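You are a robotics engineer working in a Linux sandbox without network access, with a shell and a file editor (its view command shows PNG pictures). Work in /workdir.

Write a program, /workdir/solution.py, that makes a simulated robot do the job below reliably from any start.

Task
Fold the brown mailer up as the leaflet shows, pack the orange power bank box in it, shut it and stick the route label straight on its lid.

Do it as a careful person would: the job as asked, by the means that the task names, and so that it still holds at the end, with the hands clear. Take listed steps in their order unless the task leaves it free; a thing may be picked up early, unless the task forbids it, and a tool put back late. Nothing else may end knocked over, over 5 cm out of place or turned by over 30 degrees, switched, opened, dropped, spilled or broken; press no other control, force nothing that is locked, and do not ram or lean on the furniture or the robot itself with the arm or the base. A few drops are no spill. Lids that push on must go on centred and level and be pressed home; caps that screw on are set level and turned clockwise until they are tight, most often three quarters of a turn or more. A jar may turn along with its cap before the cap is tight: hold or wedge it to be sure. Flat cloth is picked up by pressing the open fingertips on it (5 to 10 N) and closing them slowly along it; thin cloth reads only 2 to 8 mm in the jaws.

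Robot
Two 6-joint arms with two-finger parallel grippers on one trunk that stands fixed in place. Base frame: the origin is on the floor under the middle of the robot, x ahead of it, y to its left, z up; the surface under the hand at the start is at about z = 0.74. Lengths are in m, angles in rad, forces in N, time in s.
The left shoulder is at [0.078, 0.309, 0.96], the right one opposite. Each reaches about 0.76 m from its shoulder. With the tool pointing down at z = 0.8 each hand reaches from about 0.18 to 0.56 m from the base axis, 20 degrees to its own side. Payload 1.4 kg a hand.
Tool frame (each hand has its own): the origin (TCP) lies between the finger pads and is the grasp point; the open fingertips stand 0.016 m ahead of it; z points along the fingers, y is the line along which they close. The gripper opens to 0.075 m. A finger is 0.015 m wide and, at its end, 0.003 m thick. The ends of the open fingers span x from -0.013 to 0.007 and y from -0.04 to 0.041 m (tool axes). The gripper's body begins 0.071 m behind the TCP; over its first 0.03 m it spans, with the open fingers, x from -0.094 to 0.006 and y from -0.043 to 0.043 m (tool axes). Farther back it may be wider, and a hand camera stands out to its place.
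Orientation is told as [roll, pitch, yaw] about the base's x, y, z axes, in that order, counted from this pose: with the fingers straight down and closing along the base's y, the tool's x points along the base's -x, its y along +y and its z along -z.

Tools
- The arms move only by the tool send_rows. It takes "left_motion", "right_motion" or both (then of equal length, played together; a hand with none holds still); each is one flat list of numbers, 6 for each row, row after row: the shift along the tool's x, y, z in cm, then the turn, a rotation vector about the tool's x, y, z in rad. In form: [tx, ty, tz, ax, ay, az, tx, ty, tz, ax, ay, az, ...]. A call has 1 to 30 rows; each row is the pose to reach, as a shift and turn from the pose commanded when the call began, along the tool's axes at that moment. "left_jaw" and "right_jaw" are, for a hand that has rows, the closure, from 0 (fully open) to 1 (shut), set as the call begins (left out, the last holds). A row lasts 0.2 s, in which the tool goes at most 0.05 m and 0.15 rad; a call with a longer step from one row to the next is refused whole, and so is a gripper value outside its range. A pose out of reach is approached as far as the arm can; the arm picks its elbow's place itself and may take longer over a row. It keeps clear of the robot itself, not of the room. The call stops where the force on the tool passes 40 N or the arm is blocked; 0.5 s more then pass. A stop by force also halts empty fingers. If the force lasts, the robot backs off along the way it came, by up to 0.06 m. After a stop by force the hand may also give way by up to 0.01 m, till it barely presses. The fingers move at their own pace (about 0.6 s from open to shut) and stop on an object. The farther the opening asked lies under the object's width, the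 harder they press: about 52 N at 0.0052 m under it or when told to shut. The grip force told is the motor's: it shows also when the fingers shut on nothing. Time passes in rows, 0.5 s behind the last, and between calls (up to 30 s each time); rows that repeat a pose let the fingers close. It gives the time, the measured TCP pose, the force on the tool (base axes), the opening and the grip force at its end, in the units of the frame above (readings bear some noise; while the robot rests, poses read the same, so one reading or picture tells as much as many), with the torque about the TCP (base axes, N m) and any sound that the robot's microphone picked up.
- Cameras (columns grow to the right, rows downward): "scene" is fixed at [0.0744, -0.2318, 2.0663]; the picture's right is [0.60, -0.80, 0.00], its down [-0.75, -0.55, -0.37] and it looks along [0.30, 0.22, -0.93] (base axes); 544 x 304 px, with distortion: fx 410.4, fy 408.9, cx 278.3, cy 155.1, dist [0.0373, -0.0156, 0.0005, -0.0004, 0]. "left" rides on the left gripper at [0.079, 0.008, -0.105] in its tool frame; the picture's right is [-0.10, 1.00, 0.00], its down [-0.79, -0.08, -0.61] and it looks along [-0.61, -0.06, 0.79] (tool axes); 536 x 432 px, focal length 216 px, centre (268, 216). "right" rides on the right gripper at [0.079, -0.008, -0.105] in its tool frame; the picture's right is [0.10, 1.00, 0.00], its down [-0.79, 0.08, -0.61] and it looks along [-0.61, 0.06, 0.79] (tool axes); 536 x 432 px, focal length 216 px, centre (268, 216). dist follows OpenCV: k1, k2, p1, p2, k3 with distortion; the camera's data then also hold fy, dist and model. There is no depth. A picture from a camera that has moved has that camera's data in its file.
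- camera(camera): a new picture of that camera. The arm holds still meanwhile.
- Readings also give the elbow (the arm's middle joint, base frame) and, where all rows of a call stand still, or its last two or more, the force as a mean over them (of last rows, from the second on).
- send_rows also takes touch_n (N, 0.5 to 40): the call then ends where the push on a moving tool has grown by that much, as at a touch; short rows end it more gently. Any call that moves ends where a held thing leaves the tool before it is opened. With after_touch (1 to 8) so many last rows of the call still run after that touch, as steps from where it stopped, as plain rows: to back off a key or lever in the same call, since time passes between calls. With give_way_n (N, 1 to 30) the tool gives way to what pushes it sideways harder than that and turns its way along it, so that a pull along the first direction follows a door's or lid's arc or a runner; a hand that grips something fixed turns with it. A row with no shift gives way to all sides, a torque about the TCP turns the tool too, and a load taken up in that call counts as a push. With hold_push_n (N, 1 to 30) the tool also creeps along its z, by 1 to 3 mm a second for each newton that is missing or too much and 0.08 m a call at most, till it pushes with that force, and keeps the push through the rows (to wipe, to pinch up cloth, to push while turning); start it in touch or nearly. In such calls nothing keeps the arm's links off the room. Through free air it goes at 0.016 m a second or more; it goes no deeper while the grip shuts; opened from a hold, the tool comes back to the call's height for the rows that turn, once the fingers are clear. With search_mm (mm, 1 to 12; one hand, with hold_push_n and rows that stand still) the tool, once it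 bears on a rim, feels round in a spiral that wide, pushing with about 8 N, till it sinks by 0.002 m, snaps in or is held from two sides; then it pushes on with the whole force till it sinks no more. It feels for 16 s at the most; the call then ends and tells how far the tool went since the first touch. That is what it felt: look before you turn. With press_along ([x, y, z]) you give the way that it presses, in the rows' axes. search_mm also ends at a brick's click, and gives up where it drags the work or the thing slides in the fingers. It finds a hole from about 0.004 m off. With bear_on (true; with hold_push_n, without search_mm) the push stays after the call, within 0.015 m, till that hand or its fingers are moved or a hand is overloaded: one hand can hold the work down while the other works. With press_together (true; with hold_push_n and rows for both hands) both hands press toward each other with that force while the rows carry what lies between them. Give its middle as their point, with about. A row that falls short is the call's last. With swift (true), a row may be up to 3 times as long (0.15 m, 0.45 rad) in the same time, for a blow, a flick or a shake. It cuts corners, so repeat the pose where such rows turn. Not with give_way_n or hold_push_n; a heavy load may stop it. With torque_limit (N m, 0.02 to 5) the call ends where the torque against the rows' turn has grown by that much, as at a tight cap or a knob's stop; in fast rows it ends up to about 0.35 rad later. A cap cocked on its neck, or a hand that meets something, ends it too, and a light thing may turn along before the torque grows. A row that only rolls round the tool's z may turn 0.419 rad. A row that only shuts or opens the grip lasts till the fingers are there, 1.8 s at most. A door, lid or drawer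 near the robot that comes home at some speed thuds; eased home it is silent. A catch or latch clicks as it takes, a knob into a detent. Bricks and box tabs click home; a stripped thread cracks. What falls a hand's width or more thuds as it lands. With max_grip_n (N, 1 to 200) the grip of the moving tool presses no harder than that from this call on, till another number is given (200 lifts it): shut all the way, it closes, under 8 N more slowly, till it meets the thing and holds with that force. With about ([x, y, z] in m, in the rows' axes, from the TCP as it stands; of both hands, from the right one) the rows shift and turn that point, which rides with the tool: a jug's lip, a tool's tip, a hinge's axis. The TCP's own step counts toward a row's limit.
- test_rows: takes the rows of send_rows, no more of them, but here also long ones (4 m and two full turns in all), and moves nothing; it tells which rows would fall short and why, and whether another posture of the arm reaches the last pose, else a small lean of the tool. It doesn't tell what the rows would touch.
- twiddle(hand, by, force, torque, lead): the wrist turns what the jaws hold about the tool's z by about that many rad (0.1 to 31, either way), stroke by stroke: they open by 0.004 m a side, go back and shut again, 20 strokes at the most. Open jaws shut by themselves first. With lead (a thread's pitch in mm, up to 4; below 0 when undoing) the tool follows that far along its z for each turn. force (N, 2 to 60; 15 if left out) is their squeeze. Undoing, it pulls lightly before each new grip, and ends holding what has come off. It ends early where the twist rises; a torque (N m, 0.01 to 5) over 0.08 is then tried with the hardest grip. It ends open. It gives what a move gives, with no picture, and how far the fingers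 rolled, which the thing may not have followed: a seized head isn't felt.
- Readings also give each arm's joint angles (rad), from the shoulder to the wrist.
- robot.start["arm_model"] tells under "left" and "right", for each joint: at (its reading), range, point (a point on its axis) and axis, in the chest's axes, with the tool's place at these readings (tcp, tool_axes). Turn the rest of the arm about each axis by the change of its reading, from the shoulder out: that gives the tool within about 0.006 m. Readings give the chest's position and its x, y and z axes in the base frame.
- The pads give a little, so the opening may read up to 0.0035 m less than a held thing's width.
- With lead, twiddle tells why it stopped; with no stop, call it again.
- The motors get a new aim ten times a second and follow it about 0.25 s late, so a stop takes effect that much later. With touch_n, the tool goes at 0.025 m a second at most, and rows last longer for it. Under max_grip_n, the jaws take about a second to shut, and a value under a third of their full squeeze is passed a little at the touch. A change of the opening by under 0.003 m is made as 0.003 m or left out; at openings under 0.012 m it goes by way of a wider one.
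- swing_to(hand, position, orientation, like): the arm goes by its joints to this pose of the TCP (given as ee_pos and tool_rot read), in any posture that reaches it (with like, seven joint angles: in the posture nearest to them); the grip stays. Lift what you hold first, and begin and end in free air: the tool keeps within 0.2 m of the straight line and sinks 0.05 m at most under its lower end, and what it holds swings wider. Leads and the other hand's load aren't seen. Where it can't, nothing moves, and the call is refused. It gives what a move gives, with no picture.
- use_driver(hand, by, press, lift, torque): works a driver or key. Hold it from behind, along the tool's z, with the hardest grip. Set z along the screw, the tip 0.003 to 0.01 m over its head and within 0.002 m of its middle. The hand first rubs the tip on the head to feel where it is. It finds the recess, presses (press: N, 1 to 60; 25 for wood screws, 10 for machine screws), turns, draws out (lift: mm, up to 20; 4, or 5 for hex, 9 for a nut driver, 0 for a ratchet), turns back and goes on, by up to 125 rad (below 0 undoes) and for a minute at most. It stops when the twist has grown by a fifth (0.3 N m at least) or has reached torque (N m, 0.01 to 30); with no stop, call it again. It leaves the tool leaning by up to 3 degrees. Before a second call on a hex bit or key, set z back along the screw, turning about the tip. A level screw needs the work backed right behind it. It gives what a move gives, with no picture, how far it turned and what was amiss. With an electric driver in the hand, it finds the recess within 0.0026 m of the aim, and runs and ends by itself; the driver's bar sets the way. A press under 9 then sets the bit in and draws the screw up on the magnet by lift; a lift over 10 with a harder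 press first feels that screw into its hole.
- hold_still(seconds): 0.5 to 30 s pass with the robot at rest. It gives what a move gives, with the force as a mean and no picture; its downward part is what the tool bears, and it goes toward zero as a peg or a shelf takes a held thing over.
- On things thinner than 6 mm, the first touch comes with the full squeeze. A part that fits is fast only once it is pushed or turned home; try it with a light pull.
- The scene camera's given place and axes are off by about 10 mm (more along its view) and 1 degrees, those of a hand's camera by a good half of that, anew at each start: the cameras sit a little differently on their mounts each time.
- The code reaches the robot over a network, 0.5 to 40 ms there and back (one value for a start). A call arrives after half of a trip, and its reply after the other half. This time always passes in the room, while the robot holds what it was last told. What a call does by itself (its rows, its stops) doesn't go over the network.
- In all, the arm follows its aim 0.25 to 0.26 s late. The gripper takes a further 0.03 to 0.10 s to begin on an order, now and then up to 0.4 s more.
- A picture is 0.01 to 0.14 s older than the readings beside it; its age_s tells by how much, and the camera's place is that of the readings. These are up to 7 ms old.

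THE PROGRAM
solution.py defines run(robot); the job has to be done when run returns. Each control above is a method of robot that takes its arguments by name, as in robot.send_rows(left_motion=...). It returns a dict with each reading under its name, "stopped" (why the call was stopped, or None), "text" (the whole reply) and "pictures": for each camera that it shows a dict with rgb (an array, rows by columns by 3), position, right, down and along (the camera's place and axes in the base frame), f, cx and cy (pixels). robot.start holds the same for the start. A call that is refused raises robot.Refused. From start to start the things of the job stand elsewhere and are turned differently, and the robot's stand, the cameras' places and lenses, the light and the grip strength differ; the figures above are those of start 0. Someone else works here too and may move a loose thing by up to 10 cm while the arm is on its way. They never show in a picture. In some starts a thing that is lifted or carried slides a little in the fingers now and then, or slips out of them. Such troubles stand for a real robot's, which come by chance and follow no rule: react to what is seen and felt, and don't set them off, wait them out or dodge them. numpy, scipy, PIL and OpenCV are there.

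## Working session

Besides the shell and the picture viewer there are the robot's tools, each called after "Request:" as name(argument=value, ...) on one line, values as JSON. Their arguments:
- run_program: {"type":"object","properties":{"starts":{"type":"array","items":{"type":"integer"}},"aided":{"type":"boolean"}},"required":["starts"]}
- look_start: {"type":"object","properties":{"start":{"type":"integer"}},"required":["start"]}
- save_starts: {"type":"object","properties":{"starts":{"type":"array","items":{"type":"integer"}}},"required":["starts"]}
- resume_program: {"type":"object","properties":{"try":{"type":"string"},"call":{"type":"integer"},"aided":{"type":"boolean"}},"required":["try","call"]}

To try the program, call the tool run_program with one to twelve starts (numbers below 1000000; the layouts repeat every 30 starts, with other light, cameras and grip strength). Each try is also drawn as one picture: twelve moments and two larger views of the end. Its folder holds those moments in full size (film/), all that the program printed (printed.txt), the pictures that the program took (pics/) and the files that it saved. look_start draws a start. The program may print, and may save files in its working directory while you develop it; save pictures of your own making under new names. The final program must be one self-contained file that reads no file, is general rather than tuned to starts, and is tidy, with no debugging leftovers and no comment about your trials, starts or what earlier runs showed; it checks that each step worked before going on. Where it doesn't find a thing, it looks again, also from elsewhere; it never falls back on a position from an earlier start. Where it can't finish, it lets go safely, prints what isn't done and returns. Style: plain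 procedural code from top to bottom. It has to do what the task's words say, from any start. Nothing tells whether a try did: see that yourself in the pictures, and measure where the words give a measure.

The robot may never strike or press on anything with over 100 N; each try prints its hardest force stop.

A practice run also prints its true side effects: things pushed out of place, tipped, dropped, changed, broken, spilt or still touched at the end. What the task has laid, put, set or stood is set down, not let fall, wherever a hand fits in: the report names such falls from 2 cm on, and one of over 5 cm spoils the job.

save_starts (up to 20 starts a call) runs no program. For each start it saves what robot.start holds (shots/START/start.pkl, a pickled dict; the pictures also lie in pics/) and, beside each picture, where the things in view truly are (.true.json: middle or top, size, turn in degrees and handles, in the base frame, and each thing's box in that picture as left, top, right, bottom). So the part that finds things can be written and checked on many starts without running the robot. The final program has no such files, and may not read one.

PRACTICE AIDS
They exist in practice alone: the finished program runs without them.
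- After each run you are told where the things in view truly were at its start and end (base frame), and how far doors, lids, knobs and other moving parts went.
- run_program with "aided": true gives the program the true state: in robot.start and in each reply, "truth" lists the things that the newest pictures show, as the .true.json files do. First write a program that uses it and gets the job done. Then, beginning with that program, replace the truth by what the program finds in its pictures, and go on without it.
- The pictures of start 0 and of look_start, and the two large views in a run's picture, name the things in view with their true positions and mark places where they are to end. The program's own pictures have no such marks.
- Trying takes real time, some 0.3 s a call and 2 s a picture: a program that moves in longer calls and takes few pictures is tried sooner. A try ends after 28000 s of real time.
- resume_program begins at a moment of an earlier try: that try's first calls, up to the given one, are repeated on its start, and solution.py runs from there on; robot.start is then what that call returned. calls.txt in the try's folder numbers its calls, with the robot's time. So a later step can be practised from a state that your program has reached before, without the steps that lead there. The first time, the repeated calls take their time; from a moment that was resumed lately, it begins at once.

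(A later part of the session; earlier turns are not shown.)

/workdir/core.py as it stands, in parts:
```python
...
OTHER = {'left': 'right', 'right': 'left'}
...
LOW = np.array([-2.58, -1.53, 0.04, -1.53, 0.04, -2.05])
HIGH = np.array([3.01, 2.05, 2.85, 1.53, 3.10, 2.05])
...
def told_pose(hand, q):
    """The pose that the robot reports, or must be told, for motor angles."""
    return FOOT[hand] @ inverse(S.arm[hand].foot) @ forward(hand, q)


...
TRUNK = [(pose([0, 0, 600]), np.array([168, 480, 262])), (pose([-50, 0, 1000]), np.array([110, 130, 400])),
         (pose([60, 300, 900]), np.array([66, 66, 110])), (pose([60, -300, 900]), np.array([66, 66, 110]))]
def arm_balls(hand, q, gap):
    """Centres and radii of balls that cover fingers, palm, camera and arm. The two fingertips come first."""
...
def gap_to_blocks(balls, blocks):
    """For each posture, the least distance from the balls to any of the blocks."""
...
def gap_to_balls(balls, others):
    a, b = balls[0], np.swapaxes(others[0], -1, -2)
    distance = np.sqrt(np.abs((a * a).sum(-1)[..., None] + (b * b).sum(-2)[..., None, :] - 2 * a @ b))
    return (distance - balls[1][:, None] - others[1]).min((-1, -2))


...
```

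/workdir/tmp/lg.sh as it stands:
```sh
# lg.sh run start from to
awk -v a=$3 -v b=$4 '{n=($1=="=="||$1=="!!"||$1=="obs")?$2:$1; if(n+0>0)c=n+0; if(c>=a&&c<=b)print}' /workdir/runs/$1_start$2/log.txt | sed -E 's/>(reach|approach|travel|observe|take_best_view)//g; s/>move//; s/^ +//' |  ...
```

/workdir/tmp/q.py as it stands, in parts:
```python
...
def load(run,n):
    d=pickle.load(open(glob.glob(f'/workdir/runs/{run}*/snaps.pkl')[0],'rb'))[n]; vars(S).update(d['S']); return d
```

Request:
run_program(starts=[5,9,12,15,20,21], aided=true)

```text
start 5: the program ran to its end; ended at 830 s after 527 calls; force stops 6, the hardest at 40 N; side effects: none; picture: runs/093_start5/film.png
truly, at the start (base frame, m): brown mailer middle [0.264, -0.049, 0.741], turned -88.0 degrees; orange power bank box middle [0.305, 0.244, 0.755], turned -157.0 degrees; brown mailer inside top [0.268, -0.049, 0.743], turned -88.0 degrees; route label middle [0.375, -0.413, 0.815], turned -69.0 degrees; label feeder middle [0.417, -0.396, 0.777], turned -69.0 degrees; brown mailer right inner wall middle [0.27, -0.232, 0.741], turned to -0.0 degrees (shut 90.0, open 0.0); brown mailer right back ear middle [0.347, -0.154, 0.741], turned to 0.0 degrees (shut 90.0, open 0.0); brown mailer right wall top middle [0.269, -0.2, 0.741], turned to -0.0 degrees (shut 90.0, open 0.0); brown mailer right lid wing middle [0.428, -0.142, 0.741], turned to 0.0 degrees (shut 90.0, open 0.0); brown mailer right outer wall middle [0.268, -0.167, 0.741], turned to -0.0 degrees (shut 90.0, open 0.0); brown mailer left outer wall middle [0.26, 0.069, 0.741], turned to -0.0 degrees (shut 90.0, open 0.0); brown mailer left wall top middle [0.259, 0.102, 0.741], turned to -0.0 degrees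 (shut 90.0, open 0.0); brown mailer left front ear middle [0.181, 0.056, 0.741], turned to -0.0 degrees (shut 90.0, open 0.0); brown mailer left back ear middle [0.34, 0.061, 0.741], turned to 0.0 degrees (shut 90.0, open 0.0); brown mailer front wall middle [0.183, -0.052, 0.741], turned to 0.0 degrees (shut 90.0, open 0.0); brown mailer back wall middle [0.345, -0.047, 0.741], turned to -0.0 degrees (shut 90.0, open 0.0)
truly, at the end (base frame, m): brown mailer middle [0.399, -0.032, 0.742], turned 0.0 degrees; orange power bank box middle [0.467, 0.553, 0.755], turned -43.0 degrees; brown mailer inside top [0.399, -0.028, 0.743], turned 0.0 degrees; route label middle [0.375, -0.413, 0.815], turned -69.0 degrees; label feeder middle [0.417, -0.396, 0.777], turned -69.0 degrees; brown mailer tuck flap middle [0.398, 0.14, 0.882], turned to -0.5 degrees (shut 90.0, open 0.0)
truly, parts that move: brown mailer right inner wall turns from 90 (shut) to 0 (open) degrees: -0 at the start, -0 to 0.1 on the way, 0.1 at the end; brown mailer right back ear turns from 90 (shut) to 0 (open) degrees: 0 at the start, 0 to 0.2 on the way, 0.2 at the end; brown mailer right wall top turns from 90 (shut) to 0 (open) degrees: -0 at the start, -0.1 to -0 on the way, 0 at the end; brown mailer right lid wing turns from 90 (shut) to 0 (open) degrees: 0 at the start, 0 to 0.2 on the way, 0.2 at the end; brown mailer right outer wall turns from 90 (shut) to 0 (open) degrees: -0 at the start, -0 to 2.6 on the way, -0 at the end; brown mailer left outer wall turns from 90 (shut) to 0 (open) degrees: -0 at the start, -0 to 2.8 on the way, 0.3 at the end; brown mailer left wall top turns from 90 (shut) to 0 (open) degrees: -0 at the start, -0 to 0.1 on the way, 0.1 at the end; brown mailer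 left front ear turns from 90 (shut) to 0 (open) degrees: -0 at the start, -10.9 to 0.1 on the way, -0.5 at the end
109 pinch_front went wrong: the arm fell short of a pose
112 back_off went wrong: the arm fell short of a pose
113 back_off went wrong: the arm fell short of a pose
114 back_off went wrong: the arm fell short of a pose
128 pinch_front went wrong: the arm fell short of a pose
131 back_off went wrong: the arm fell short of a pose
132 back_off went wrong: the arm fell short of a pose
133 back_off went wrong: the arm fell short of a pose
147 pinch_front went wrong: stopped in row 4 (right hand): the force on the tool passed its limit at 40 N (the readings are from after the stop); the commanded pose is now the measured one
167 pinch_front went wrong: stopped in row 4 (right hand): the force on the tool passed its limit at 40 N (the readings are from after the stop); the commanded pose is now the measured one
187 pinch_front went wrong: stopped in row 4 (right hand): the force on the tool passed its limit at 40 N (the readings are from after the stop); the commanded pose is now the measured one
257 carry_by_front went wrong: the front wall jams between the fingers
272 pinch_front went wrong: the arm fell short of a pose
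275 back_off went wrong: the arm fell short of a pose
276 back_off went wrong: the arm fell short of a pose
277 back_off went wrong: the arm fell short of a pose
295 carry_by_front went wrong: stopped in row 1 (right hand): the force on the tool passed its limit at 40 N (the readings are from after the stop); the commanded pose is now the measured one
312 pinch_front went wrong: stopped in row 4 (right hand): the force on the tool passed its limit at 40 N (the readings are from after the stop); the commanded pose is now the measured one
329 carry_by_front went wrong: the arm fell short of a pose
332 back_off went wrong: the arm fell short of a pose
333 back_off went wrong: the arm fell short of a pose
334 back_off went wrong: the arm fell short of a pose
373 carry_by_front went wrong: stopped in row 1 (right hand): the force on the tool passed its limit at 40 N (the readings are from after the stop); the commanded pose is now the measured one
406 carry_by_front went wrong: the arm fell short of a pose
520 Not done: the front and back walls are not up

start 9: the program ran to its end; ended at 760 s after 492 calls; force stops 0; side effects: post box front is still touched; picture: runs/093_start9/film.png
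truly, at the start (base frame, m): brown mailer middle [0.39, 0.214, 0.741], turned -70.0 degrees; orange power bank box middle [0.408, 0.486, 0.755], turned 107.0 degrees; brown mailer inside top [0.394, 0.215, 0.743], turned -70.0 degrees; route label middle [0.472, -0.212, 0.815], turned -76.0 degrees; label feeder middle [0.517, -0.2, 0.777], turned -76.0 degrees; brown mailer left inner wall middle [0.326, 0.385, 0.741], turned to -0.0 degrees (shut 90.0, open 0.0); brown mailer left wall top middle [0.338, 0.355, 0.741], turned to -0.0 degrees (shut 90.0, open 0.0); brown mailer left outer wall middle [0.349, 0.325, 0.741], turned to -0.0 degrees (shut 90.0, open 0.0); brown mailer left front ear middle [0.278, 0.287, 0.741], turned to -0.0 degrees (shut 90.0, open 0.0); brown mailer left back ear middle [0.427, 0.342, 0.741], turned to 0.0 degrees (shut 90.0, open 0.0); brown mailer left lid wing middle [0.506, 0.362, 0.741], turned to 0.0 degrees (shut 90.0, open 0.0)
truly, at the end (base frame, m): brown mailer middle [0.192, 0.456, 0.747], turned -55.0 degrees; orange power bank box middle [0.473, 0.548, 0.755], turned 106.0 degrees; brown mailer inside top [0.196, 0.458, 0.747], turned -55.0 degrees; route label middle [0.472, -0.212, 0.815], turned -76.0 degrees; brown mailer right front ear middle [0.198, 0.385, 0.848], turned to -0.8 degrees (shut 90.0, open 0.0); brown mailer right lid wing middle [0.327, 0.479, 0.84], turned to -0.0 degrees (shut 90.0, open 0.0); brown mailer front wall middle [0.147, 0.459, 0.79], turned to 82.8 degrees (shut 90.0, open 0.0); brown mailer lid middle [0.28, 0.547, 0.786], turned to -27.5 degrees (shut 90.0, open 0.0); brown mailer right outer wall middle [0.248, 0.374, 0.812], turned to -0.5 degrees (shut 90.0, open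 0.0); brown mailer right wall top middle [0.264, 0.351, 0.829], turned to 0.2 degrees (shut 90.0, open 0.0); brown mailer right back ear middle [0.304, 0.423, 0.794], turned to -40.9 degrees (shut 90.0, open 0.0); brown mailer right inner wall middle [0.279, 0.33, 0.847], turned to 0.4 degrees (shut 90.0, open 0.0); brown mailer tuck flap middle [0.325, 0.601, 0.814], turned to -1.3 degrees (shut 90.0, open 0.0); brown mailer back wall middle [0.244, 0.491, 0.747], turned to 82.9 degrees (shut 90.0, open 0.0); brown mailer left wall top middle [0.159, 0.554, 0.744], turned to 79.4 degrees (shut 90.0, open 0.0); brown mailer left front ear middle [0.127, 0.525, 0.736], turned to 89.4 degrees (shut 90.0, open 0.0)
truly, parts that move: brown mailer left inner wall turns from 90 (shut) to 0 (open) degrees: -0 at the start, -0 to 108.4 on the way, 99.8 at the end; brown mailer left wall top turns from 90 (shut) to 0 (open) degrees: -0 at the start, -0.1 to 99.2 on the way, 79.4 at the end; brown mailer left outer wall turns from 90 (shut) to 0 (open) degrees: -0 at the start, -0 to 90.5 on the way, 89.8 at the end; brown mailer left front ear turns from 90 (shut) to 0 (open) degrees: -0 at the start, -6.8 to 162.4 on the way, 89.4 at the end; brown mailer left back ear turns from 90 (shut) to 0 (open) degrees: 0 at the start, -77.2 to 155.8 on the way, 89.5 at the end; brown mailer left lid wing turns from 90 (shut) to 0 (open) degrees: 0 at the start, 0 to 0.5 on the way, 0.5 at the end; brown mailer front wall turns from 90 (shut) to 0 (open) degrees: 0 at the start, 0 to 139.7 on the way, 82.8 at the end; brown mailer back wall turns from 90 (shut) to 0 (open) degrees: -0 at the start, -2.3 to 160.8 on the way, 82.9 at the end
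317 roll_side went wrong: the arm fell short of a pose
318 back_off went wrong: the arm fell short of a pose
322 back_off went wrong: the arm fell short of a pose
323 back_off went wrong: the arm fell short of a pose
334 the mailer does not look as expected
341 roll_side went wrong: the mailer does not look as expected
348 the mailer does not look as expected
355 roll_side went wrong: the mailer does not look as expected
362 the mailer does not look as expected
369 roll_side went wrong: the mailer does not look as expected
376 the mailer does not look as expected
383 roll_side went wrong: the mailer does not look as expected
390 the mailer does not look as expected
397 roll_side went wrong: the mailer does not look as expected
404 the mailer does not look as expected
411 roll_side went wrong: the mailer does not look as expected
418 the mailer does not look as expected
425 roll_side went wrong: the mailer does not look as expected
432 the mailer does not look as expected
439 roll_side went wrong: the mailer does not look as expected
446 the mailer does not look as expected
453 roll_side went wrong: the mailer does not look as expected
460 the mailer does not look as expected
467 roll_side went wrong: the mailer does not look as expected
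474 the mailer does not look as expected
481 roll_side went wrong: the mailer does not look as expected
488 the mailer does not look as expected
488 Not done: a side wall is not rolled in

start 12: the program ran to its end; ended at 1259 s after 719 calls; force stops 0; side effects: none; picture: runs/093_start12/film.png
truly, at the start (base frame, m): brown mailer middle [0.447, -0.013, 0.741], turned 81.0 degrees; orange power bank box middle [0.505, 0.279, 0.755], turned 37.0 degrees; brown mailer inside top [0.443, -0.013, 0.743], turned 81.0 degrees; route label middle [0.428, -0.401, 0.815], turned -54.0 degrees; brown mailer right lid wing middle [0.303, 0.108, 0.741], turned to 0.0 degrees (shut 90.0, open 0.0); brown mailer right back ear middle [0.385, 0.105, 0.741], turned to 0.0 degrees (shut 90.0, open 0.0); brown mailer lid middle [0.289, 0.011, 0.741], turned to -0.0 degrees (shut 90.0, open 0.0); brown mailer back wall middle [0.367, -0.001, 0.741], turned to -0.0 degrees (shut 90.0, open 0.0); brown mailer tuck flap middle [0.214, 0.022, 0.741], turned to -0.0 degrees (shut 90.0, open 0.0); brown mailer right outer wall middle [0.465, 0.104, 0.741], turned to -0.0 degrees (shut 90.0, open 0.0); brown mailer right wall top middle [0.47, 0.136, 0.741], turned to -0.0 degrees (shut 90.0, open 0.0); brown mailer right inner wall middle [0.475, 0.168, 0.741], turned to -0.0 degrees (shut 90.0, open 0.0); brown mailer left lid wing middle [0.274, -0.086, 0.741], turned to 0.0 degrees (shut 90.0, open 0.0); brown mailer left back ear middle [0.352, -0.107, 0.741], turned to 0.0 degrees (shut 90.0, open 0.0); brown mailer left inner wall middle [0.42, -0.194, 0.741], turned to -0.0 degrees (shut 90.0, open 0.0); brown mailer right front ear middle [0.542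, 0.081, 0.741], turned to -0.0 degrees (shut 90.0, open 0.0)
truly, at the end (base frame, m): route label middle [0.443, 0.1, 0.8], turned -83.0 degrees; label feeder middle [0.465, -0.374, 0.777], turned -54.0 degrees; brown mailer left wall top middle [0.433, 0.21, 0.801], turned to 78.6 degrees (shut 90.0, open 0.0); brown mailer left front ear middle [0.404, 0.207, 0.77], turned to 89.5 degrees (shut 90.0, open 0.0); brown mailer left outer wall middle [0.433, 0.213, 0.771], turned to 89.6 degrees (shut 90.0, open 0.0); brown mailer left inner wall middle [0.434, 0.206, 0.773], turned to 100.6 degrees (shut 90.0, open 0.0); brown mailer left lid wing middle [0.435, 0.202, 0.777], turned to 89.3 degrees (shut 90.0, open 0.0)
truly, parts that move: brown mailer right lid wing turns from 90 (shut) to 0 (open) degrees: 0 at the start, -6.4 to 148 on the way, 89 at the end; brown mailer right back ear turns from 90 (shut) to 0 (open) degrees: 0 at the start, -44.7 to 153.2 on the way, 89.5 at the end; brown mailer lid turns from 90 (shut) to 0 (open) degrees: -0 at the start, -33.1 to 91.4 on the way, 91.4 at the end; brown mailer back wall turns from 90 (shut) to 0 (open) degrees: -0 at the start, -0 to 151.2 on the way, 91.3 at the end; brown mailer tuck flap turns from 90 (shut) to 0 (open) degrees: -0 at the start, -0.9 to 115 on the way, 88.2 at the end; brown mailer right outer wall turns from 90 (shut) to 0 (open) degrees: -0 at the start, -0 to 90.4 on the way, 89.6 at the end; brown mailer right wall top turns from 90 (shut) to 0 (open) degrees: -0 at the start, -0 to 99.3 on the way, 80.5 at the end; brown mailer right inner wall turns from 90 (shut) to 0 (open) degrees: -0 at the start, -0 to 107.6 on the way, 98.7 at the end
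98 pinch_front went wrong: stopped in row 10 (right hand): the arm was blocked (hand on something outside); the commanded pose is now the measured one
119 pinch_front went wrong: stopped in row 10 (right hand): the arm was blocked (hand on something outside); the commanded pose is now the measured one
151 pinch_front went wrong: stopped in row 9 (right hand): the arm was blocked (hand on something outside); the commanded pose is now the measured one
200 carry_by_front went wrong: the right hand got no proper grip
714 The label lies 5 mm and 0 degrees off its place.
714 Done.

start 15: the program ran to its end; ended at 753 s after 493 calls; force stops 0; side effects: none; picture: runs/093_start15/film.png
truly, at the start (base frame, m): brown mailer middle [0.533, 0.051, 0.741], turned 101.0 degrees; orange power bank box middle [0.46, 0.42, 0.755], turned -104.0 degrees; brown mailer inside top [0.529, 0.05, 0.743], turned 101.0 degrees; route label middle [0.678, -0.298, 0.815], turned -93.0 degrees; brown mailer right lid wing middle [0.357, 0.116, 0.741], turned to 0.0 degrees (shut 90.0, open 0.0); brown mailer right back ear middle [0.434, 0.141, 0.741], turned to 0.0 degrees (shut 90.0, open 0.0); brown mailer tuck flap middle [0.301, 0.005, 0.741], turned to -0.0 degrees (shut 90.0, open 0.0); brown mailer lid middle [0.376, 0.02, 0.741], turned to -0.0 degrees (shut 90.0, open 0.0); brown mailer back wall middle [0.454, 0.035, 0.741], turned to -0.0 degrees (shut 90.0, open 0.0); brown mailer right wall top middle [0.504, 0.199, 0.741], turned to -0.0 degrees (shut 90.0, open 0.0); brown mailer right outer wall middle [0.51, 0.166, 0.741], turned to -0.0 degrees (shut 90.0, open 0.0); brown mailer right inner wall middle [0.498, 0.23, 0.741], turned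 to -0.0 degrees (shut 90.0, open 0.0); brown mailer left lid wing middle [0.395, -0.077, 0.741], turned to 0.0 degrees (shut 90.0, open 0.0); brown mailer left back ear middle [0.476, -0.07, 0.741], turned to 0.0 degrees (shut 90.0, open 0.0); brown mailer right front ear middle [0.591, 0.171, 0.741], turned to -0.0 degrees (shut 90.0, open 0.0); brown mailer front wall middle [0.612, 0.066, 0.741], turned to 0.0 degrees (shut 90.0, open 0.0)
truly, at the end (base frame, m): brown mailer middle [0.569, 0.083, 0.742], turned 132.0 degrees; orange power bank box middle [0.467, 0.548, 0.755], turned -101.0 degrees; brown mailer inside top [0.566, 0.08, 0.743], turned 132.0 degrees; route label middle [0.678, -0.298, 0.815], turned -93.0 degrees
truly, parts that move: brown mailer right lid wing turns from 90 (shut) to 0 (open) degrees: 0 at the start, 0 to 0 on the way, 0 at the end; brown mailer right back ear turns from 90 (shut) to 0 (open) degrees: 0 at the start, 0 to 0.1 on the way, 0.1 at the end; brown mailer tuck flap turns from 90 (shut) to 0 (open) degrees: -0 at the start, -0 to -0 on the way, -0 at the end; brown mailer lid turns from 90 (shut) to 0 (open) degrees: -0 at the start, -0 to 0.2 on the way, 0 at the end; brown mailer back wall turns from 90 (shut) to 0 (open) degrees: -0 at the start, -0.2 to 0.1 on the way, -0 at the end; brown mailer right wall top turns from 90 (shut) to 0 (open) degrees: -0 at the start, -0.1 to -0 on the way, -0.1 at the end; brown mailer right outer wall turns from 90 (shut) to 0 (open) degrees: -0 at the start, -0 to 0.9 on the way, 0.4 at the end; brown mailer right inner wall turns from 90 (shut) to 0 (open) degrees: -0 at the start, -0 to -0 on the way, -0 at the end
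side); the commanded pose is now the measured one
188 pinch_front went wrong: stopped in row 9 (left hand): the arm was blocked (hand on something outside); the commanded pose is now the measured one
210 pinch_front went wrong: stopped in row 9 (left hand): the arm was blocked (hand on something outside); the commanded pose is now the measured one
232 pinch_front went wrong: stopped in row 9 (left hand): the arm was blocked (hand on something outside); the commanded pose is now the measured one
251 pinch_front went wrong: stopped in row 9 (left hand): the arm was blocked (hand on something outside); the commanded pose is now the measured one
270 pinch_front went wrong: stopped in row 9 (left hand): the arm was blocked (hand on something outside); the commanded pose is now the measured one
289 pinch_front went wrong: stopped in row 9 (left hand): the arm was blocked (hand on something outside); the commanded pose is now the measured one
308 pinch_front went wrong: stopped in row 9 (left hand): the arm was blocked (hand on something outside); the commanded pose is now the measured one
327 pinch_front went wrong: stopped in row 9 (left hand): the arm was blocked (hand on something outside); the commanded pose is now the measured one
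347 pinch_front went wrong: stopped in row 9 (left hand): the arm was blocked (hand on something outside); the commanded pose is now the measured one
366 pinch_front went wrong: stopped in row 9 (left hand): the arm was blocked (hand on something outside); the commanded pose is now the measured one
385 pinch_front went wrong: stopped in row 9 (left hand): the arm was blocked (hand on something outside); the commanded pose is now the measured one
404 pinch_front went wrong: stopped in row 9 (left hand): the arm was blocked (hand on something outside); the commanded pose is now the measured one
423 pinch_front went wrong: stopped in row 9 (left hand): the arm was blocked (hand on something outside); the commanded pose is now the measured one
442 pinch_front went wrong: stopped in row 9 (left hand): the arm was blocked (hand on something outside); the commanded pose is now the measured one
461 pinch_front went wrong: stopped in row 9 (left hand): the arm was blocked (hand on something outside); the commanded pose is now the measured one
479 pinch_front went wrong: stopped in row 9 (left hand): the arm was blocked (hand on something outside); the commanded pose is now the measured one
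489 Not done: the front and back walls are not up

start 20: the program ran to its end; ended at 827 s after 538 calls; force stops 0; side effects: none; picture: runs/093_start20/film.png
truly, at the start (base frame, m): brown mailer middle [0.437, 0.27, 0.741], turned 131.0 degrees; orange power bank box middle [0.548, 0.511, 0.755], turned 50.0 degrees; brown mailer inside top [0.434, 0.267, 0.743], turned 131.0 degrees; route label middle [0.513, -0.206, 0.815], turned -59.0 degrees; brown mailer right inner wall middle [0.316, 0.407, 0.741], turned to -0.0 degrees (shut 90.0, open 0.0); brown mailer right wall top middle [0.337, 0.383, 0.741], turned to -0.0 degrees (shut 90.0, open 0.0); label feeder middle [0.552, -0.182, 0.777], turned -59.0 degrees; brown mailer right outer wall middle [0.359, 0.358, 0.741], turned to -0.0 degrees (shut 90.0, open 0.0); brown mailer right front ear middle [0.426, 0.403, 0.741], turned to -0.0 degrees (shut 90.0, open 0.0); brown mailer right back ear middle [0.306, 0.297, 0.741], turned to 0.0 degrees (shut 90.0, open 0.0); brown mailer right lid wing middle [0.251, 0.237, 0.741], turned to 0.0 degrees (shut 90.0, open 0.0)
truly, at the end (base frame, m): brown mailer middle [0.208, 0.46, 0.793], turned -72.0 degrees; orange power bank box middle [0.469, 0.548, 0.755], turned 49.0 degrees; route label middle [0.513, -0.206, 0.815], turned -59.0 degrees; brown mailer front wall middle [0.202, 0.465, 0.855], turned to 83.4 degrees (shut 90.0, open 0.0); brown mailer left front ear middle [0.188, 0.548, 0.828], turned to 87.3 degrees (shut 90.0, open 0.0); brown mailer right front ear middle [0.234, 0.363, 0.866], turned to -0.7 degrees (shut 90.0, open 0.0); brown mailer left inner wall middle [0.226, 0.575, 0.816], turned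 to 61.3 degrees (shut 90.0, open 0.0); brown mailer left wall top middle [0.206, 0.595, 0.805], turned to 45.2 degrees (shut 90.0, open 0.0); brown mailer left outer wall middle [0.192, 0.569, 0.794], turned to 48.1 degrees (shut 90.0, open 0.0); brown mailer back wall middle [0.261, 0.473, 0.762], turned to 81.1 degrees (shut 90.0, open 0.0); brown mailer right outer wall middle [0.245, 0.348, 0.806], turned to 0.5 degrees (shut 90.0, open 0.0); brown mailer lid middle [0.334, 0.499, 0.773], turned to -23.3 degrees (shut 90.0, open 0.0); brown mailer right wall top middle [0.255, 0.317, 0.81], turned to 1.2 degrees (shut 90.0, open 0.0); brown mailer left lid wing middle [0.304, 0.592, 0.763], turned to 0.2 degrees (shut 90.0, open 0.0); brown mailer right back ear middle [0.297, 0.376, 0.76], turned to -35.3 degrees (shut 90.0, open 0.0); brown mailer right lid wing middle [0.365, 0.405, 0.783], turned to -1.3 degrees (shut 90.0, open 0.0)
truly, parts that move: brown mailer right inner wall turns from 90 (shut) to 0 (open) degrees: -0 at the start, -0 to 3.4 on the way, 1.3 at the end; brown mailer right wall top turns from 90 (shut) to 0 (open) degrees: -0 at the start, -0 to 3.1 on the way, 1.2 at the end; brown mailer right outer wall turns from 90 (shut) to 0 (open) degrees: -0 at the start, -2.6 to 2.8 on the way, 0.5 at the end; brown mailer right front ear turns from 90 (shut) to 0 (open) degrees: -0 at the start, -9.1 to 0.1 on the way, -0.7 at the end; brown mailer right back ear turns from 90 (shut) to 0 (open) degrees: 0 at the start, -73.1 to 0.2 on the way, -35.3 at the end; brown mailer right lid wing turns from 90 (shut) to 0 (open) degrees: 0 at the start, -8.8 to 0.2 on the way, -1.3 at the end; brown mailer back wall turns from 90 (shut) to 0 (open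) degrees: -0 at the start, -0.6 to 159.5 on the way, 81.1 at the end; brown mailer front wall turns from 90 (shut) to 0 (open) degrees: 0 at the start, 0 to 140.9 on the way, 83.4 at the end
81 park_bank went wrong: the power bank box is not where it was
358 roll_side went wrong: the arm fell short of a pose
361 back_off went wrong: the arm fell short of a pose
362 back_off went wrong: the arm fell short of a pose
365 back_off went wrong: the arm fell short of a pose
368 back_off went wrong: the arm fell short of a pose
380 the mailer does not look as expected
387 roll_side went wrong: the mailer does not look as expected
394 the mailer does not look as expected
401 roll_side went wrong: the mailer does not look as expected
408 the mailer does not look as expected
415 roll_side went wrong: the mailer does not look as expected
422 the mailer does not look as expected
429 roll_side went wrong: the mailer does not look as expected
436 the mailer does not look as expected
443 roll_side went wrong: the mailer does not look as expected
450 the mailer does not look as expected
457 roll_side went wrong: the mailer does not look as expected
464 the mailer does not look as expected
471 roll_side went wrong: the mailer does not look as expected
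478 the mailer does not look as expected
485 roll_side went wrong: the mailer does not look as expected
492 the mailer does not look as expected
499 roll_side went wrong: the mailer does not look as expected
506 the mailer does not look as expected
513 roll_side went wrong: the mailer does not look as expected
520 the mailer does not look as expected
527 roll_side went wrong: the mailer does not look as expected
534 the mailer does not look as expected
534 Not done: a side wall is not rolled in

start 21: the program ran to its end; ended at 1202 s after 712 calls; force stops 2, the hardest at 40 N; side effects: none; picture: runs/093_start21/film.png
truly, at the start (base frame, m): brown mailer middle [0.292, 0.179, 0.741], turned -149.0 degrees; orange power bank box middle [0.415, 0.449, 0.755], turned 80.0 degrees; brown mailer inside top [0.294, 0.176, 0.743], turned -149.0 degrees; route label middle [0.489, -0.269, 0.815], turned -70.0 degrees; brown mailer left front ear middle [0.344, 0.303, 0.741], turned to -0.0 degrees (shut 90.0, open 0.0); brown mailer left outer wall middle [0.393, 0.24, 0.741], turned to -0.0 degrees (shut 90.0, open 0.0); brown mailer left wall top middle [0.422, 0.257, 0.741], turned to -0.0 degrees (shut 90.0, open 0.0); brown mailer left inner wall middle [0.449, 0.273, 0.741], turned to -0.0 degrees (shut 90.0, open 0.0); brown mailer front wall middle [0.251, 0.249, 0.741], turned to 0.0 degrees (shut 90.0, open 0.0); brown mailer left back ear middle [0.425, 0.166, 0.741], turned to 0.0 degrees (shut 90.0, open 0.0); brown mailer back wall middle [0.333, 0.11, 0.741], turned to -0.0 degrees (shut 90.0, open 0.0); brown mailer right front ear middle [0.159, 0.193, 0.741], turned to -0.0 degrees (shut 90.0, open 0.0); brown mailer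 left lid wing middle [0.459, 0.092, 0.741], turned to 0.0 degrees (shut 90.0, open 0.0); brown mailer right outer wall middle [0.191, 0.119, 0.741], turned to -0.0 degrees (shut 90.0, open 0.0); label feeder middle [0.532, -0.253, 0.777], turned -70.0 degrees; brown mailer lid middle [0.374, 0.042, 0.741], turned to -0.0 degrees (shut 90.0, open 0.0)
truly, at the end (base frame, m): brown mailer middle [0.429, 0.06, 0.741], turned -61.0 degrees; orange power bank box middle [0.467, 0.55, 0.755], turned 81.0 degrees; brown mailer inside top [0.433, 0.062, 0.743], turned -61.0 degrees; route label middle [0.489, -0.269, 0.815], turned -70.0 degrees; brown mailer left wall top middle [0.362, 0.178, 0.781], turned to 35.4 degrees (shut 90.0, open 0.0); brown mailer left inner wall middle [0.37, 0.165, 0.808], turned to 51.4 degrees (shut 90.0, open 0.0); brown mailer left lid wing middle [0.445, 0.182, 0.846], turned to 1.0 degrees (shut 90.0, open 0.0); brown mailer left outer wall middle [0.374, 0.157, 0.76], turned to 37.8 degrees (shut 90.0, open 0.0)
truly, parts that move: brown mailer left front ear turns from 90 (shut) to 0 (open) degrees: -0 at the start, -6.8 to 162 on the way, 85.7 at the end; brown mailer left outer wall turns from 90 (shut) to 0 (open) degrees: -0 at the start, -0.1 to 90.4 on the way, 37.8 at the end; brown mailer left wall top turns from 90 (shut) to 0 (open) degrees: -0 at the start, -0 to 99.5 on the way, 35.4 at the end; brown mailer left inner wall turns from 90 (shut) to 0 (open) degrees: -0 at the start, -0.1 to 109.2 on the way, 51.4 at the end; brown mailer front wall turns from 90 (shut) to 0 (open) degrees: 0 at the start, 0 to 139.8 on the way, 82.9 at the end; brown mailer left back ear turns from 90 (shut) to 0 (open) degrees: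 0 at the start, -76.4 to 152.6 on the way, 87.6 at the end; brown mailer back wall turns from 90 (shut) to 0 (open) degrees: -0 at the start, -11 to 160.5 on the way, 88.5 at the end; brown mailer right front ear turns from 90 (shut) to 0 (open) degrees: -0 at the start, -6.8 to -0 on the way, -1 at the end
214 raise_back went wrong: stopped in row 16 (right hand): the arm was blocked; the commanded pose is now the measured one
233 carry_by_front went wrong: the mailer was moved
372 roll_side went wrong: the arm fell short of a pose
373 back_off went wrong: the arm fell short of a pose
375 back_off went wrong: the arm fell short of a pose
376 back_off went wrong: the arm fell short of a pose
419 roll_side went wrong: stopped in row 2 (left hand): the force on the tool passed its limit at 40 N (the readings are from after the stop); the commanded pose is now the measured one
473 roll_side went wrong: stopped in row 4 (left hand): the force on the tool passed its limit at 40 N (the readings are from after the stop); the commanded pose is now the measured one
550 roll_side went wrong: the arm fell short of a pose
551 back_off went wrong: the arm fell short of a pose
555 back_off went wrong: the arm fell short of a pose
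556 back_off went wrong: the arm fell short of a pose
572 roll_side went wrong: the arm fell short of a pose
573 back_off went wrong: the arm fell short of a pose
577 back_off went wrong: the arm fell short of a pose
578 back_off went wrong: the arm fell short of a pose
595 roll_side went wrong: the arm fell short of a pose
596 back_off went wrong: the arm fell short of a pose
600 back_off went wrong: the arm fell short of a pose
601 back_off went wrong: the arm fell short of a pose
618 roll_side went wrong: the arm fell short of a pose
619 back_off went wrong: the arm fell short of a pose
623 back_off went wrong: the arm fell short of a pose
624 back_off went wrong: the arm fell short of a pose
649 roll_side went wrong: the arm fell short of a pose
650 back_off went wrong: the arm fell short of a pose
654 back_off went wrong: the arm fell short of a pose
655 back_off went wrong: the arm fell short of a pose
671 roll_side went wrong: the arm fell short of a pose
672 back_off went wrong: the arm fell short of a pose
676 back_off went wrong: the arm fell short of a pose
677 back_off went wrong: the arm fell short of a pose
694 roll_side went wrong: the arm fell short of a pose
695 back_off went wrong: the arm fell short of a pose
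699 back_off went wrong: the arm fell short of a pose
700 back_off went wrong: the arm fell short of a pose
708 Not done: a side wall is not rolled in
```

```bash
cd /workdir; bash tmp/lg.sh 093 9 305 335 330
```

```text
305 fold_sides:2551>roll_side l(-69,2,47)e(3,-3,2)g40/1 be-=92 ou-=90 to-=99 in-=16
306 fold_sides:2551>roll_side l(-73,1,32)e(3,-3,2)g32/1 in-=45
307 fold_sides:2551>roll_side>drive l(-73,2,22)e(4,-3,2)g32/1 in-=53
308 fold_sides:2551>roll_side>drive l(-73,1,21)e(3,-3,1)g32/0 
309 fold_sides:2551>roll_side>wait fe-=93 be-=90
310 fold_sides:2551>roll_side l(-82,2,21)e(1,-2,1)g16/10 fe-=90 to-=73 in-=98
311 fold_sides:2551>roll_side>wait in-=99
312 fold_sides:2551>roll_side>seat_tab l(-84,3,21)e(1,-0,-1)g15/4 
313 fold_sides:2551>roll_side>seat_tab>set_jaws l(-84,3,22)e(1,-1,0)g15/4 
314 fold_sides:2551>roll_side>seat_tab>wait 
315 fold_sides:2551>roll_side>seat_tab l(-80,4,19)e(3,-4,3)g15/6 L3:11 
316 fold_sides:2551>roll_side>seat_tab>wait 
317 fold_sides:2551>roll_side>seat_tab l(-79,5,19)e(5,-6,4)g15/6 L3:16  left hand out of reach, approached as far as the arm can: row 1 (row 1: the arm would meet the robot's body; short by 0.
!! 317 roll_side went wrong: the arm fell short of a pose
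318 fold_sides:2551>with_both_hands>back_off l(-83,-2,13)e(-1,-1,-1)g15/6  left hand out of reach, approached as far as the arm can: row 1 (row 1: the arm would meet the robot's body; short by 0.
!! 318 back_off went wrong: the arm fell short of a pose
319 fold_sides:2551>with_both_hands>back_off r(49,-52,36)e(-0,-9,-2)g3/24 
320 fold_sides:2551>with_both_hands>back_off>set_jaws r(39,-44,45)e(5,3,7)g23/0 
321 fold_sides:2551>with_both_hands>back_off r(61,-50,88)e(-1,1,-1)g23/0 
322 fold_sides:2551>with_both_hands>back_off l(-85,-1,12)e(-0,1,-1)g15/5  left hand out of reach, approached as far as the arm can: row 1 (row 1: the arm would meet the robot's body; short by 0.
!! 322 back_off went wrong: the arm fell short of a pose
323 fold_sides:2551>with_both_hands>back_off l(-85,0,13)e(1,1,1)g15/5  left hand out of reach, approached as far as the arm can: row 1 (row 1: the arm would meet the robot's body; short by 0.
!! 323 back_off went wrong: the arm fell short of a pose
324 fold_sides:2551>take_stock l(-85,5,72)e(-37,19,-26)g9/21 fr=83 ou+=2 in-=107 box(-95,-48,5) tilt23
325 fold_sides:2551>take_stock>command_anew fe+=-3 ou+=1 to-=72 box(11,16,1) tilt18
326 fold_sides:2551>take_stock>look tilt18
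327 fold_sides:2551>take_stock>look tilt18
328 fold_sides:2551>take_stock>look tilt18
fit 54 [0.09, 0.143, 0.352]
329 fold_sides:2551>take_stock>look tilt18
330 fold_sides:2551>take_stock>look tilt18
331 fold_sides:2551>take_stock>look tilt18
fit 94 [0.001, 0.223, 0.155]
332 fold_sides:2551>take_stock>park l(-85,8,233)e(-0,0,-1)g9/20 fe+=-1 to-=73 box(-285,1,9) tilt36
333 fold_sides:2551>take_stock>park r(779,-492,234)e(0,3,-0)g23/0 tilt36
334 fold_sides:2551>take_stock>look tilt36
fit 133 [0.481]
obs 334 slrslrs err(372,-30,-14) fr83/90 ou-90/4 to-73/0 in-107/7
!! 334 the mailer does not look as expected
== 334 roll_side - at (397,86,-74) t=580 cpu=50
335 fold_sides:2551>roll_side>hold>seize r(403,-93,78)e(-3,3,-2)g45/0 tilt36
```

```bash
cd /workdir && cat > tmp/short.py <<'E'
"""where told poses fell short: the model's gaps there"""
import sys,pickle,re; sys.path.insert(0,'/workdir')
from core import *
np.set_printoptions(precision=2,suppress=True,linewidth=200)
for run in sys.argv[1:]:
    sn=pickle.load(open(f'runs/{run}/snaps.pkl','rb')); vars(S).update(sn[max(sn)]['S'])
    M=pickle.load(open(f'runs/{run}/moves.pkl','rb')); L={int(l.split()[0]):l for l in open(f'runs/{run}/log.txt') if 'out of reach' in l and l.split()[0].isdigit()}
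    last={}; cnt=0
    for mv in M:
        h=mv['hand']; last[h]=mv
        if mv['n'] in L and h+' hand out' in L[mv['n']] and cnt<6:
            cnt+=1; q=np.clip(mv['aim']+mv['lead'],LOW,HIGH); b=arm_balls(h,q,10); o=last[OTHER[h]]
            each=np.array([[gap_to_blocks((b[0][i:i+1],b[1][i:i+1]),[t]) for t in TRUNK] for i in range(len(b[1]))])
            i,t=np.unravel_index(each.argmin(),each.shape)
            print(run,mv['n'],mv['where'].split('>',1)[1],h,'told',q,'tcp',told_pose(h,q)[:3,3].round(),'trunk %.0f (ball %d at %s block %d)'%(each.min(),i,b[0][i].round(),t),'hands %.0f'%gap_to_balls(b,arm_balls(OTHER[h],o['aim']+o['lead'],10)),L[mv['n']].split('(')[-1].strip())
E
python tmp/short.py 093_start9 093_start20 093_start21 093_start5; grep -n 'out of reach' runs/093_start9/calls.txt | head -3; sed -n 317,318p runs/093_start9/calls.txt | cut -c1-400
```

```text
093_start9 317 roll_side>seat_tab>move left told [ 0.58  0.44  2.54 -0.04  1.94  0.75] tcp [283. 191. 725.] trunk -3 (ball 30 at [183. 156. 787.] block 0) hands 28 row 1: the arm would meet the robot's body; short by 0.
093_start9 318 with_both_hands>back_off>move left told [ 0.59  0.35  2.48 -0.18  2.04  0.75] tcp [355. 161. 768.] trunk 56 (ball 30 at [242. 127. 800.] block 0) hands 24 row 1: the arm would meet the robot's body; short by 0.
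093_start9 322 with_both_hands>back_off>move left told [ 0.59  0.35  2.48 -0.18  2.04  0.75] tcp [355. 161. 768.] trunk 56 (ball 30 at [242. 127. 800.] block 0) hands 10 row 1: the arm would meet the robot's body; short by 0.
093_start9 323 with_both_hands>back_off>move left told [ 0.59  0.35  2.49 -0.18  2.04  0.75] tcp [355. 161. 768.] trunk 56 (ball 30 at [242. 127. 800.] block 0) hands 10 row 1: the arm would meet the robot's body; short by 0.
093_start20 358 roll_side>seat_tab>move left told [0.56 0.47 2.49 0.05 1.93 0.76] tcp [283. 196. 723.] trunk -8 (ball 30 at [178. 160. 793.] block 0) hands 22 row 1: the arm would meet the robot's body; short by 0.
093_start20 361 with_both_hands>back_off>move left told [0.64 0.14 2.41 0.17 2.06 0.84] tcp [341. 154. 825.] trunk 33 (ball 30 at [219. 119. 861.] block 0) hands 42 row 1: the arm would meet the robot's body; short by 0.
093_start20 362 with_both_hands>back_off>move right told [ 0.78  0.59  1.75  0.36  1.08 -0.99] tcp [359.  63. 830.] trunk 95 (ball 35 at [ 200. -182. 1169.] block 1) hands 13 row 1: the arm would meet the other arm; short by 0.00
093_start20 365 with_both_hands>back_off>move left told [0.63 0.14 2.42 0.18 2.05 0.84] tcp [336. 158. 819.] trunk 28 (ball 30 at [214. 123. 859.] block 0) hands 18 row 1: the arm would meet the robot's body; short by 0.
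093_start20 368 with_both_hands>back_off>move right told [ 0.72  0.46  1.71  0.61  1.09 -1.06] tcp [361.  20. 874.] trunk 94 (ball 35 at [ 186. -208. 1185.] block 1) hands 20 row 1: the arm would meet the other arm; short by 0.02
093_start21 372 roll_side>move left told [-0.36  0.63  2.45  0.03  0.7   0.  ] tcp [304. 257. 750.] trunk 23 (ball 30 at [209. 307. 814.] block 0) hands 257 row 1: the arm would meet the robot's body; short by 0.
093_start21 373 with_both_hands>back_off>move left told [-0.4   0.48  2.46  0.24  0.73 -0.05] tcp [291. 264. 782.] trunk 11 (ball 30 at [197. 314. 851.] block 0) hands 254 row 1: the arm would meet the robot's body; short by 0.
093_start21 375 with_both_hands>back_off>set_jaws right told [ 0.57  0.68  1.61  0.74  1.02 -1.44] tcp [397. -28. 812.] trunk 103 (ball 35 at [ 201. -199. 1168.] block 1) hands 264 row 1: the arm can't take that pose from this posture;
093_start21 376 with_both_hands>back_off>move left told [-0.4   0.47  2.46  0.24  0.73 -0.05] tcp [291. 264. 782.] trunk 11 (ball 30 at [197. 313. 851.] block 0) hands 264 row 1: the arm would meet the robot's body; short by 0.
093_start21 550 roll_side>reach>travel left told [-0.41  0.44  2.57 -0.01  0.75  0.11] tcp [297. 267. 775.] trunk 11 (ball 30 at [197. 301. 841.] block 0) hands 260 row 9: the arm would meet the robot's body; short by 0.
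093_start21 551 with_both_hands>back_off>move left told [-0.39  0.38  2.54  0.08  0.72  0.  ] tcp [304. 265. 791.] trunk 15 (ball 30 at [201. 309. 848.] block 0) hands 253 row 1: the arm would meet the robot's body; short by 0.
093_start5 109 pinch_front>land>move right told [0.68 0.5  2.41 0.41 1.65 1.74] tcp [ 218. -135.  727.] trunk 15 (ball 30 at [201. -48. 823.] block 0) hands 486 row 7: the arm would meet the robot's body; short by 0
093_start5 112 with_both_hands>back_off>move right told [0.68 0.41 2.36 0.35 1.56 1.75] tcp [254. -86. 757.] trunk 41 (ball 30 at [227. -18. 865.] block 0) hands 447 row 1: the arm would meet the robot's body; short by 0
093_start5 113 with_both_hands>back_off>move right told [0.68 0.41 2.36 0.35 1.56 1.75] tcp [255. -86. 757.] trunk 41 (ball 30 at [227. -18. 865.] block 0) hands 447 row 1: the arm would meet the robot's body; short by 0
093_start5 114 with_both_hands>back_off>move right told [0.68 0.41 2.36 0.35 1.56 1.75] tcp [255. -86. 757.] trunk 41 (ball 30 at [227. -18. 865.] block 0) hands 447 row 1: the arm would meet the robot's body; short by 0
093_start5 128 pinch_front>land>move right told [0.62 0.49 2.43 0.39 1.66 1.64] tcp [ 222. -147.  728.] trunk 15 (ball 30 at [201. -62. 825.] block 0) hands 450 row 7: the arm would meet the robot's body; short by 0
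093_start5 131 with_both_hands>back_off>move right told [0.62 0.4  2.37 0.34 1.56 1.66] tcp [ 259. -102.  757.] trunk 43 (ball 30 at [229. -35. 865.] block 0) hands 450 row 1: the arm would meet the robot's body; short by 0
317 559.2 s send_rows
318 560.0 s send_rows
```

```bash
cd /workdir && cat exp.py | head -60; sed -n 1,60p src/a_geometry.py
```

```text
import pickle,core,harness
from core import *
def jaw_test():
    attempt(roll_side,'-')
    hand='left'
    move({hand:[fork_way(S.mailer,'-',35,85,14),fork_way(S.mailer,'-',35,22,14)]},60,{hand:36},max_grip_n=200)
    set_jaws(hand,15)
    move({hand:[fork_way(S.mailer,'-',35,22,10)]},60)
    for limit in (2,3,5,7):
        out=[]
        for _ in range(5):
            set_jaws(hand,15,200); set_jaws(hand,0,limit); a=S.arm[hand].squeeze; wait(1); out.append('%.1f/%.0f/%.0f'%(S.arm[hand].gap,a,S.arm[hand].squeeze))
        harness.log('JAW shut',limit,*out)
    let_go(hand,26,65); move({'right':[shifted(way_now('right'))]}); let_go('right',30,55)
def oracle():
    for h in HANDS: park(h)
    for h in HANDS: travel(h,posture(h,pose([330,-260*SIDE[h],1000],DOWN)),0)
    rb=S.robot.rb
    M=pickle.load(open('/workdir/runs/086_start1/moves.pkl','rb'))
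    T={h:told_pose(h,[x for x in M if x['hand']==h and x['n']<=601][-1]['read']) for h in HANDS}
    def test(tag,rows):
        call={}
        for h in HANDS:
            b=inverse(S.arm[h].command)@np.array(rows[h]); call[h+'_motion']=np.c_[b[:,:3,3]/10,to_rotvec(b[:,:3,:3])].ravel().tolist()
        harness.log('TEST',tag,rb.test_rows(**call)['text'])
    L,R=T['left'],T['right']
    for gap in (0,44):
        set_jaws('right',gap,200)
        for tag,l,r in (('stay',L,R),('left down 30',pose(-30*Z)@L,R),('right up 30',L,pose(30*Z)@R),('right back',L,pose(12*Z)@R@pose(-45*Z)),('right up 60',L,pose(60*Z)@R)):
            test(f'{gap} {tag}',{'left':[pose([0,100,100])@L,L,l],'right':[R,R,r]})
"""Fold the mailer, pack the power bank in it, shut it and stick the label on its lid.

Lengths are in mm and forces in N. Joint angles are in rad, all other angles in degrees.
"""
import functools
import itertools
import re
from types import SimpleNamespace

import cv2
import numpy as np
from scipy.ndimage import map_coordinates
from scipy.optimize import least_squares
from scipy.sparse import csr_matrix
from scipy.sparse.csgraph import dijkstra
from scipy.spatial.transform import Rotation

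HANDS = ('left', 'right')
OTHER = {'left': 'right', 'right': 'left'}
TABLE = 740.0
X, Y, Z = np.eye(3)

# What the program knows about the robot and the room; run() fills it in.
S = SimpleNamespace()


class Failed(Exception):
    """A step did not work."""


# ---------------------------------------------------------------- geometry

def cos(degrees):
    return np.cos(np.radians(degrees))


def sin(degrees):
    return np.sin(np.radians(degrees))


def tan(degrees):
    return np.tan(np.radians(degrees))


def unit(v):
    return np.asarray(v, float) / np.linalg.norm(v, axis=-1, keepdims=True)


def wrap(degrees, period=360):
    return (degrees + period / 2) % period - period / 2


def from_rotvec(v):
    return Rotation.from_rotvec(v).as_matrix()


def to_rotvec(R):
    return Rotation.from_matrix(R).as_rotvec()
```

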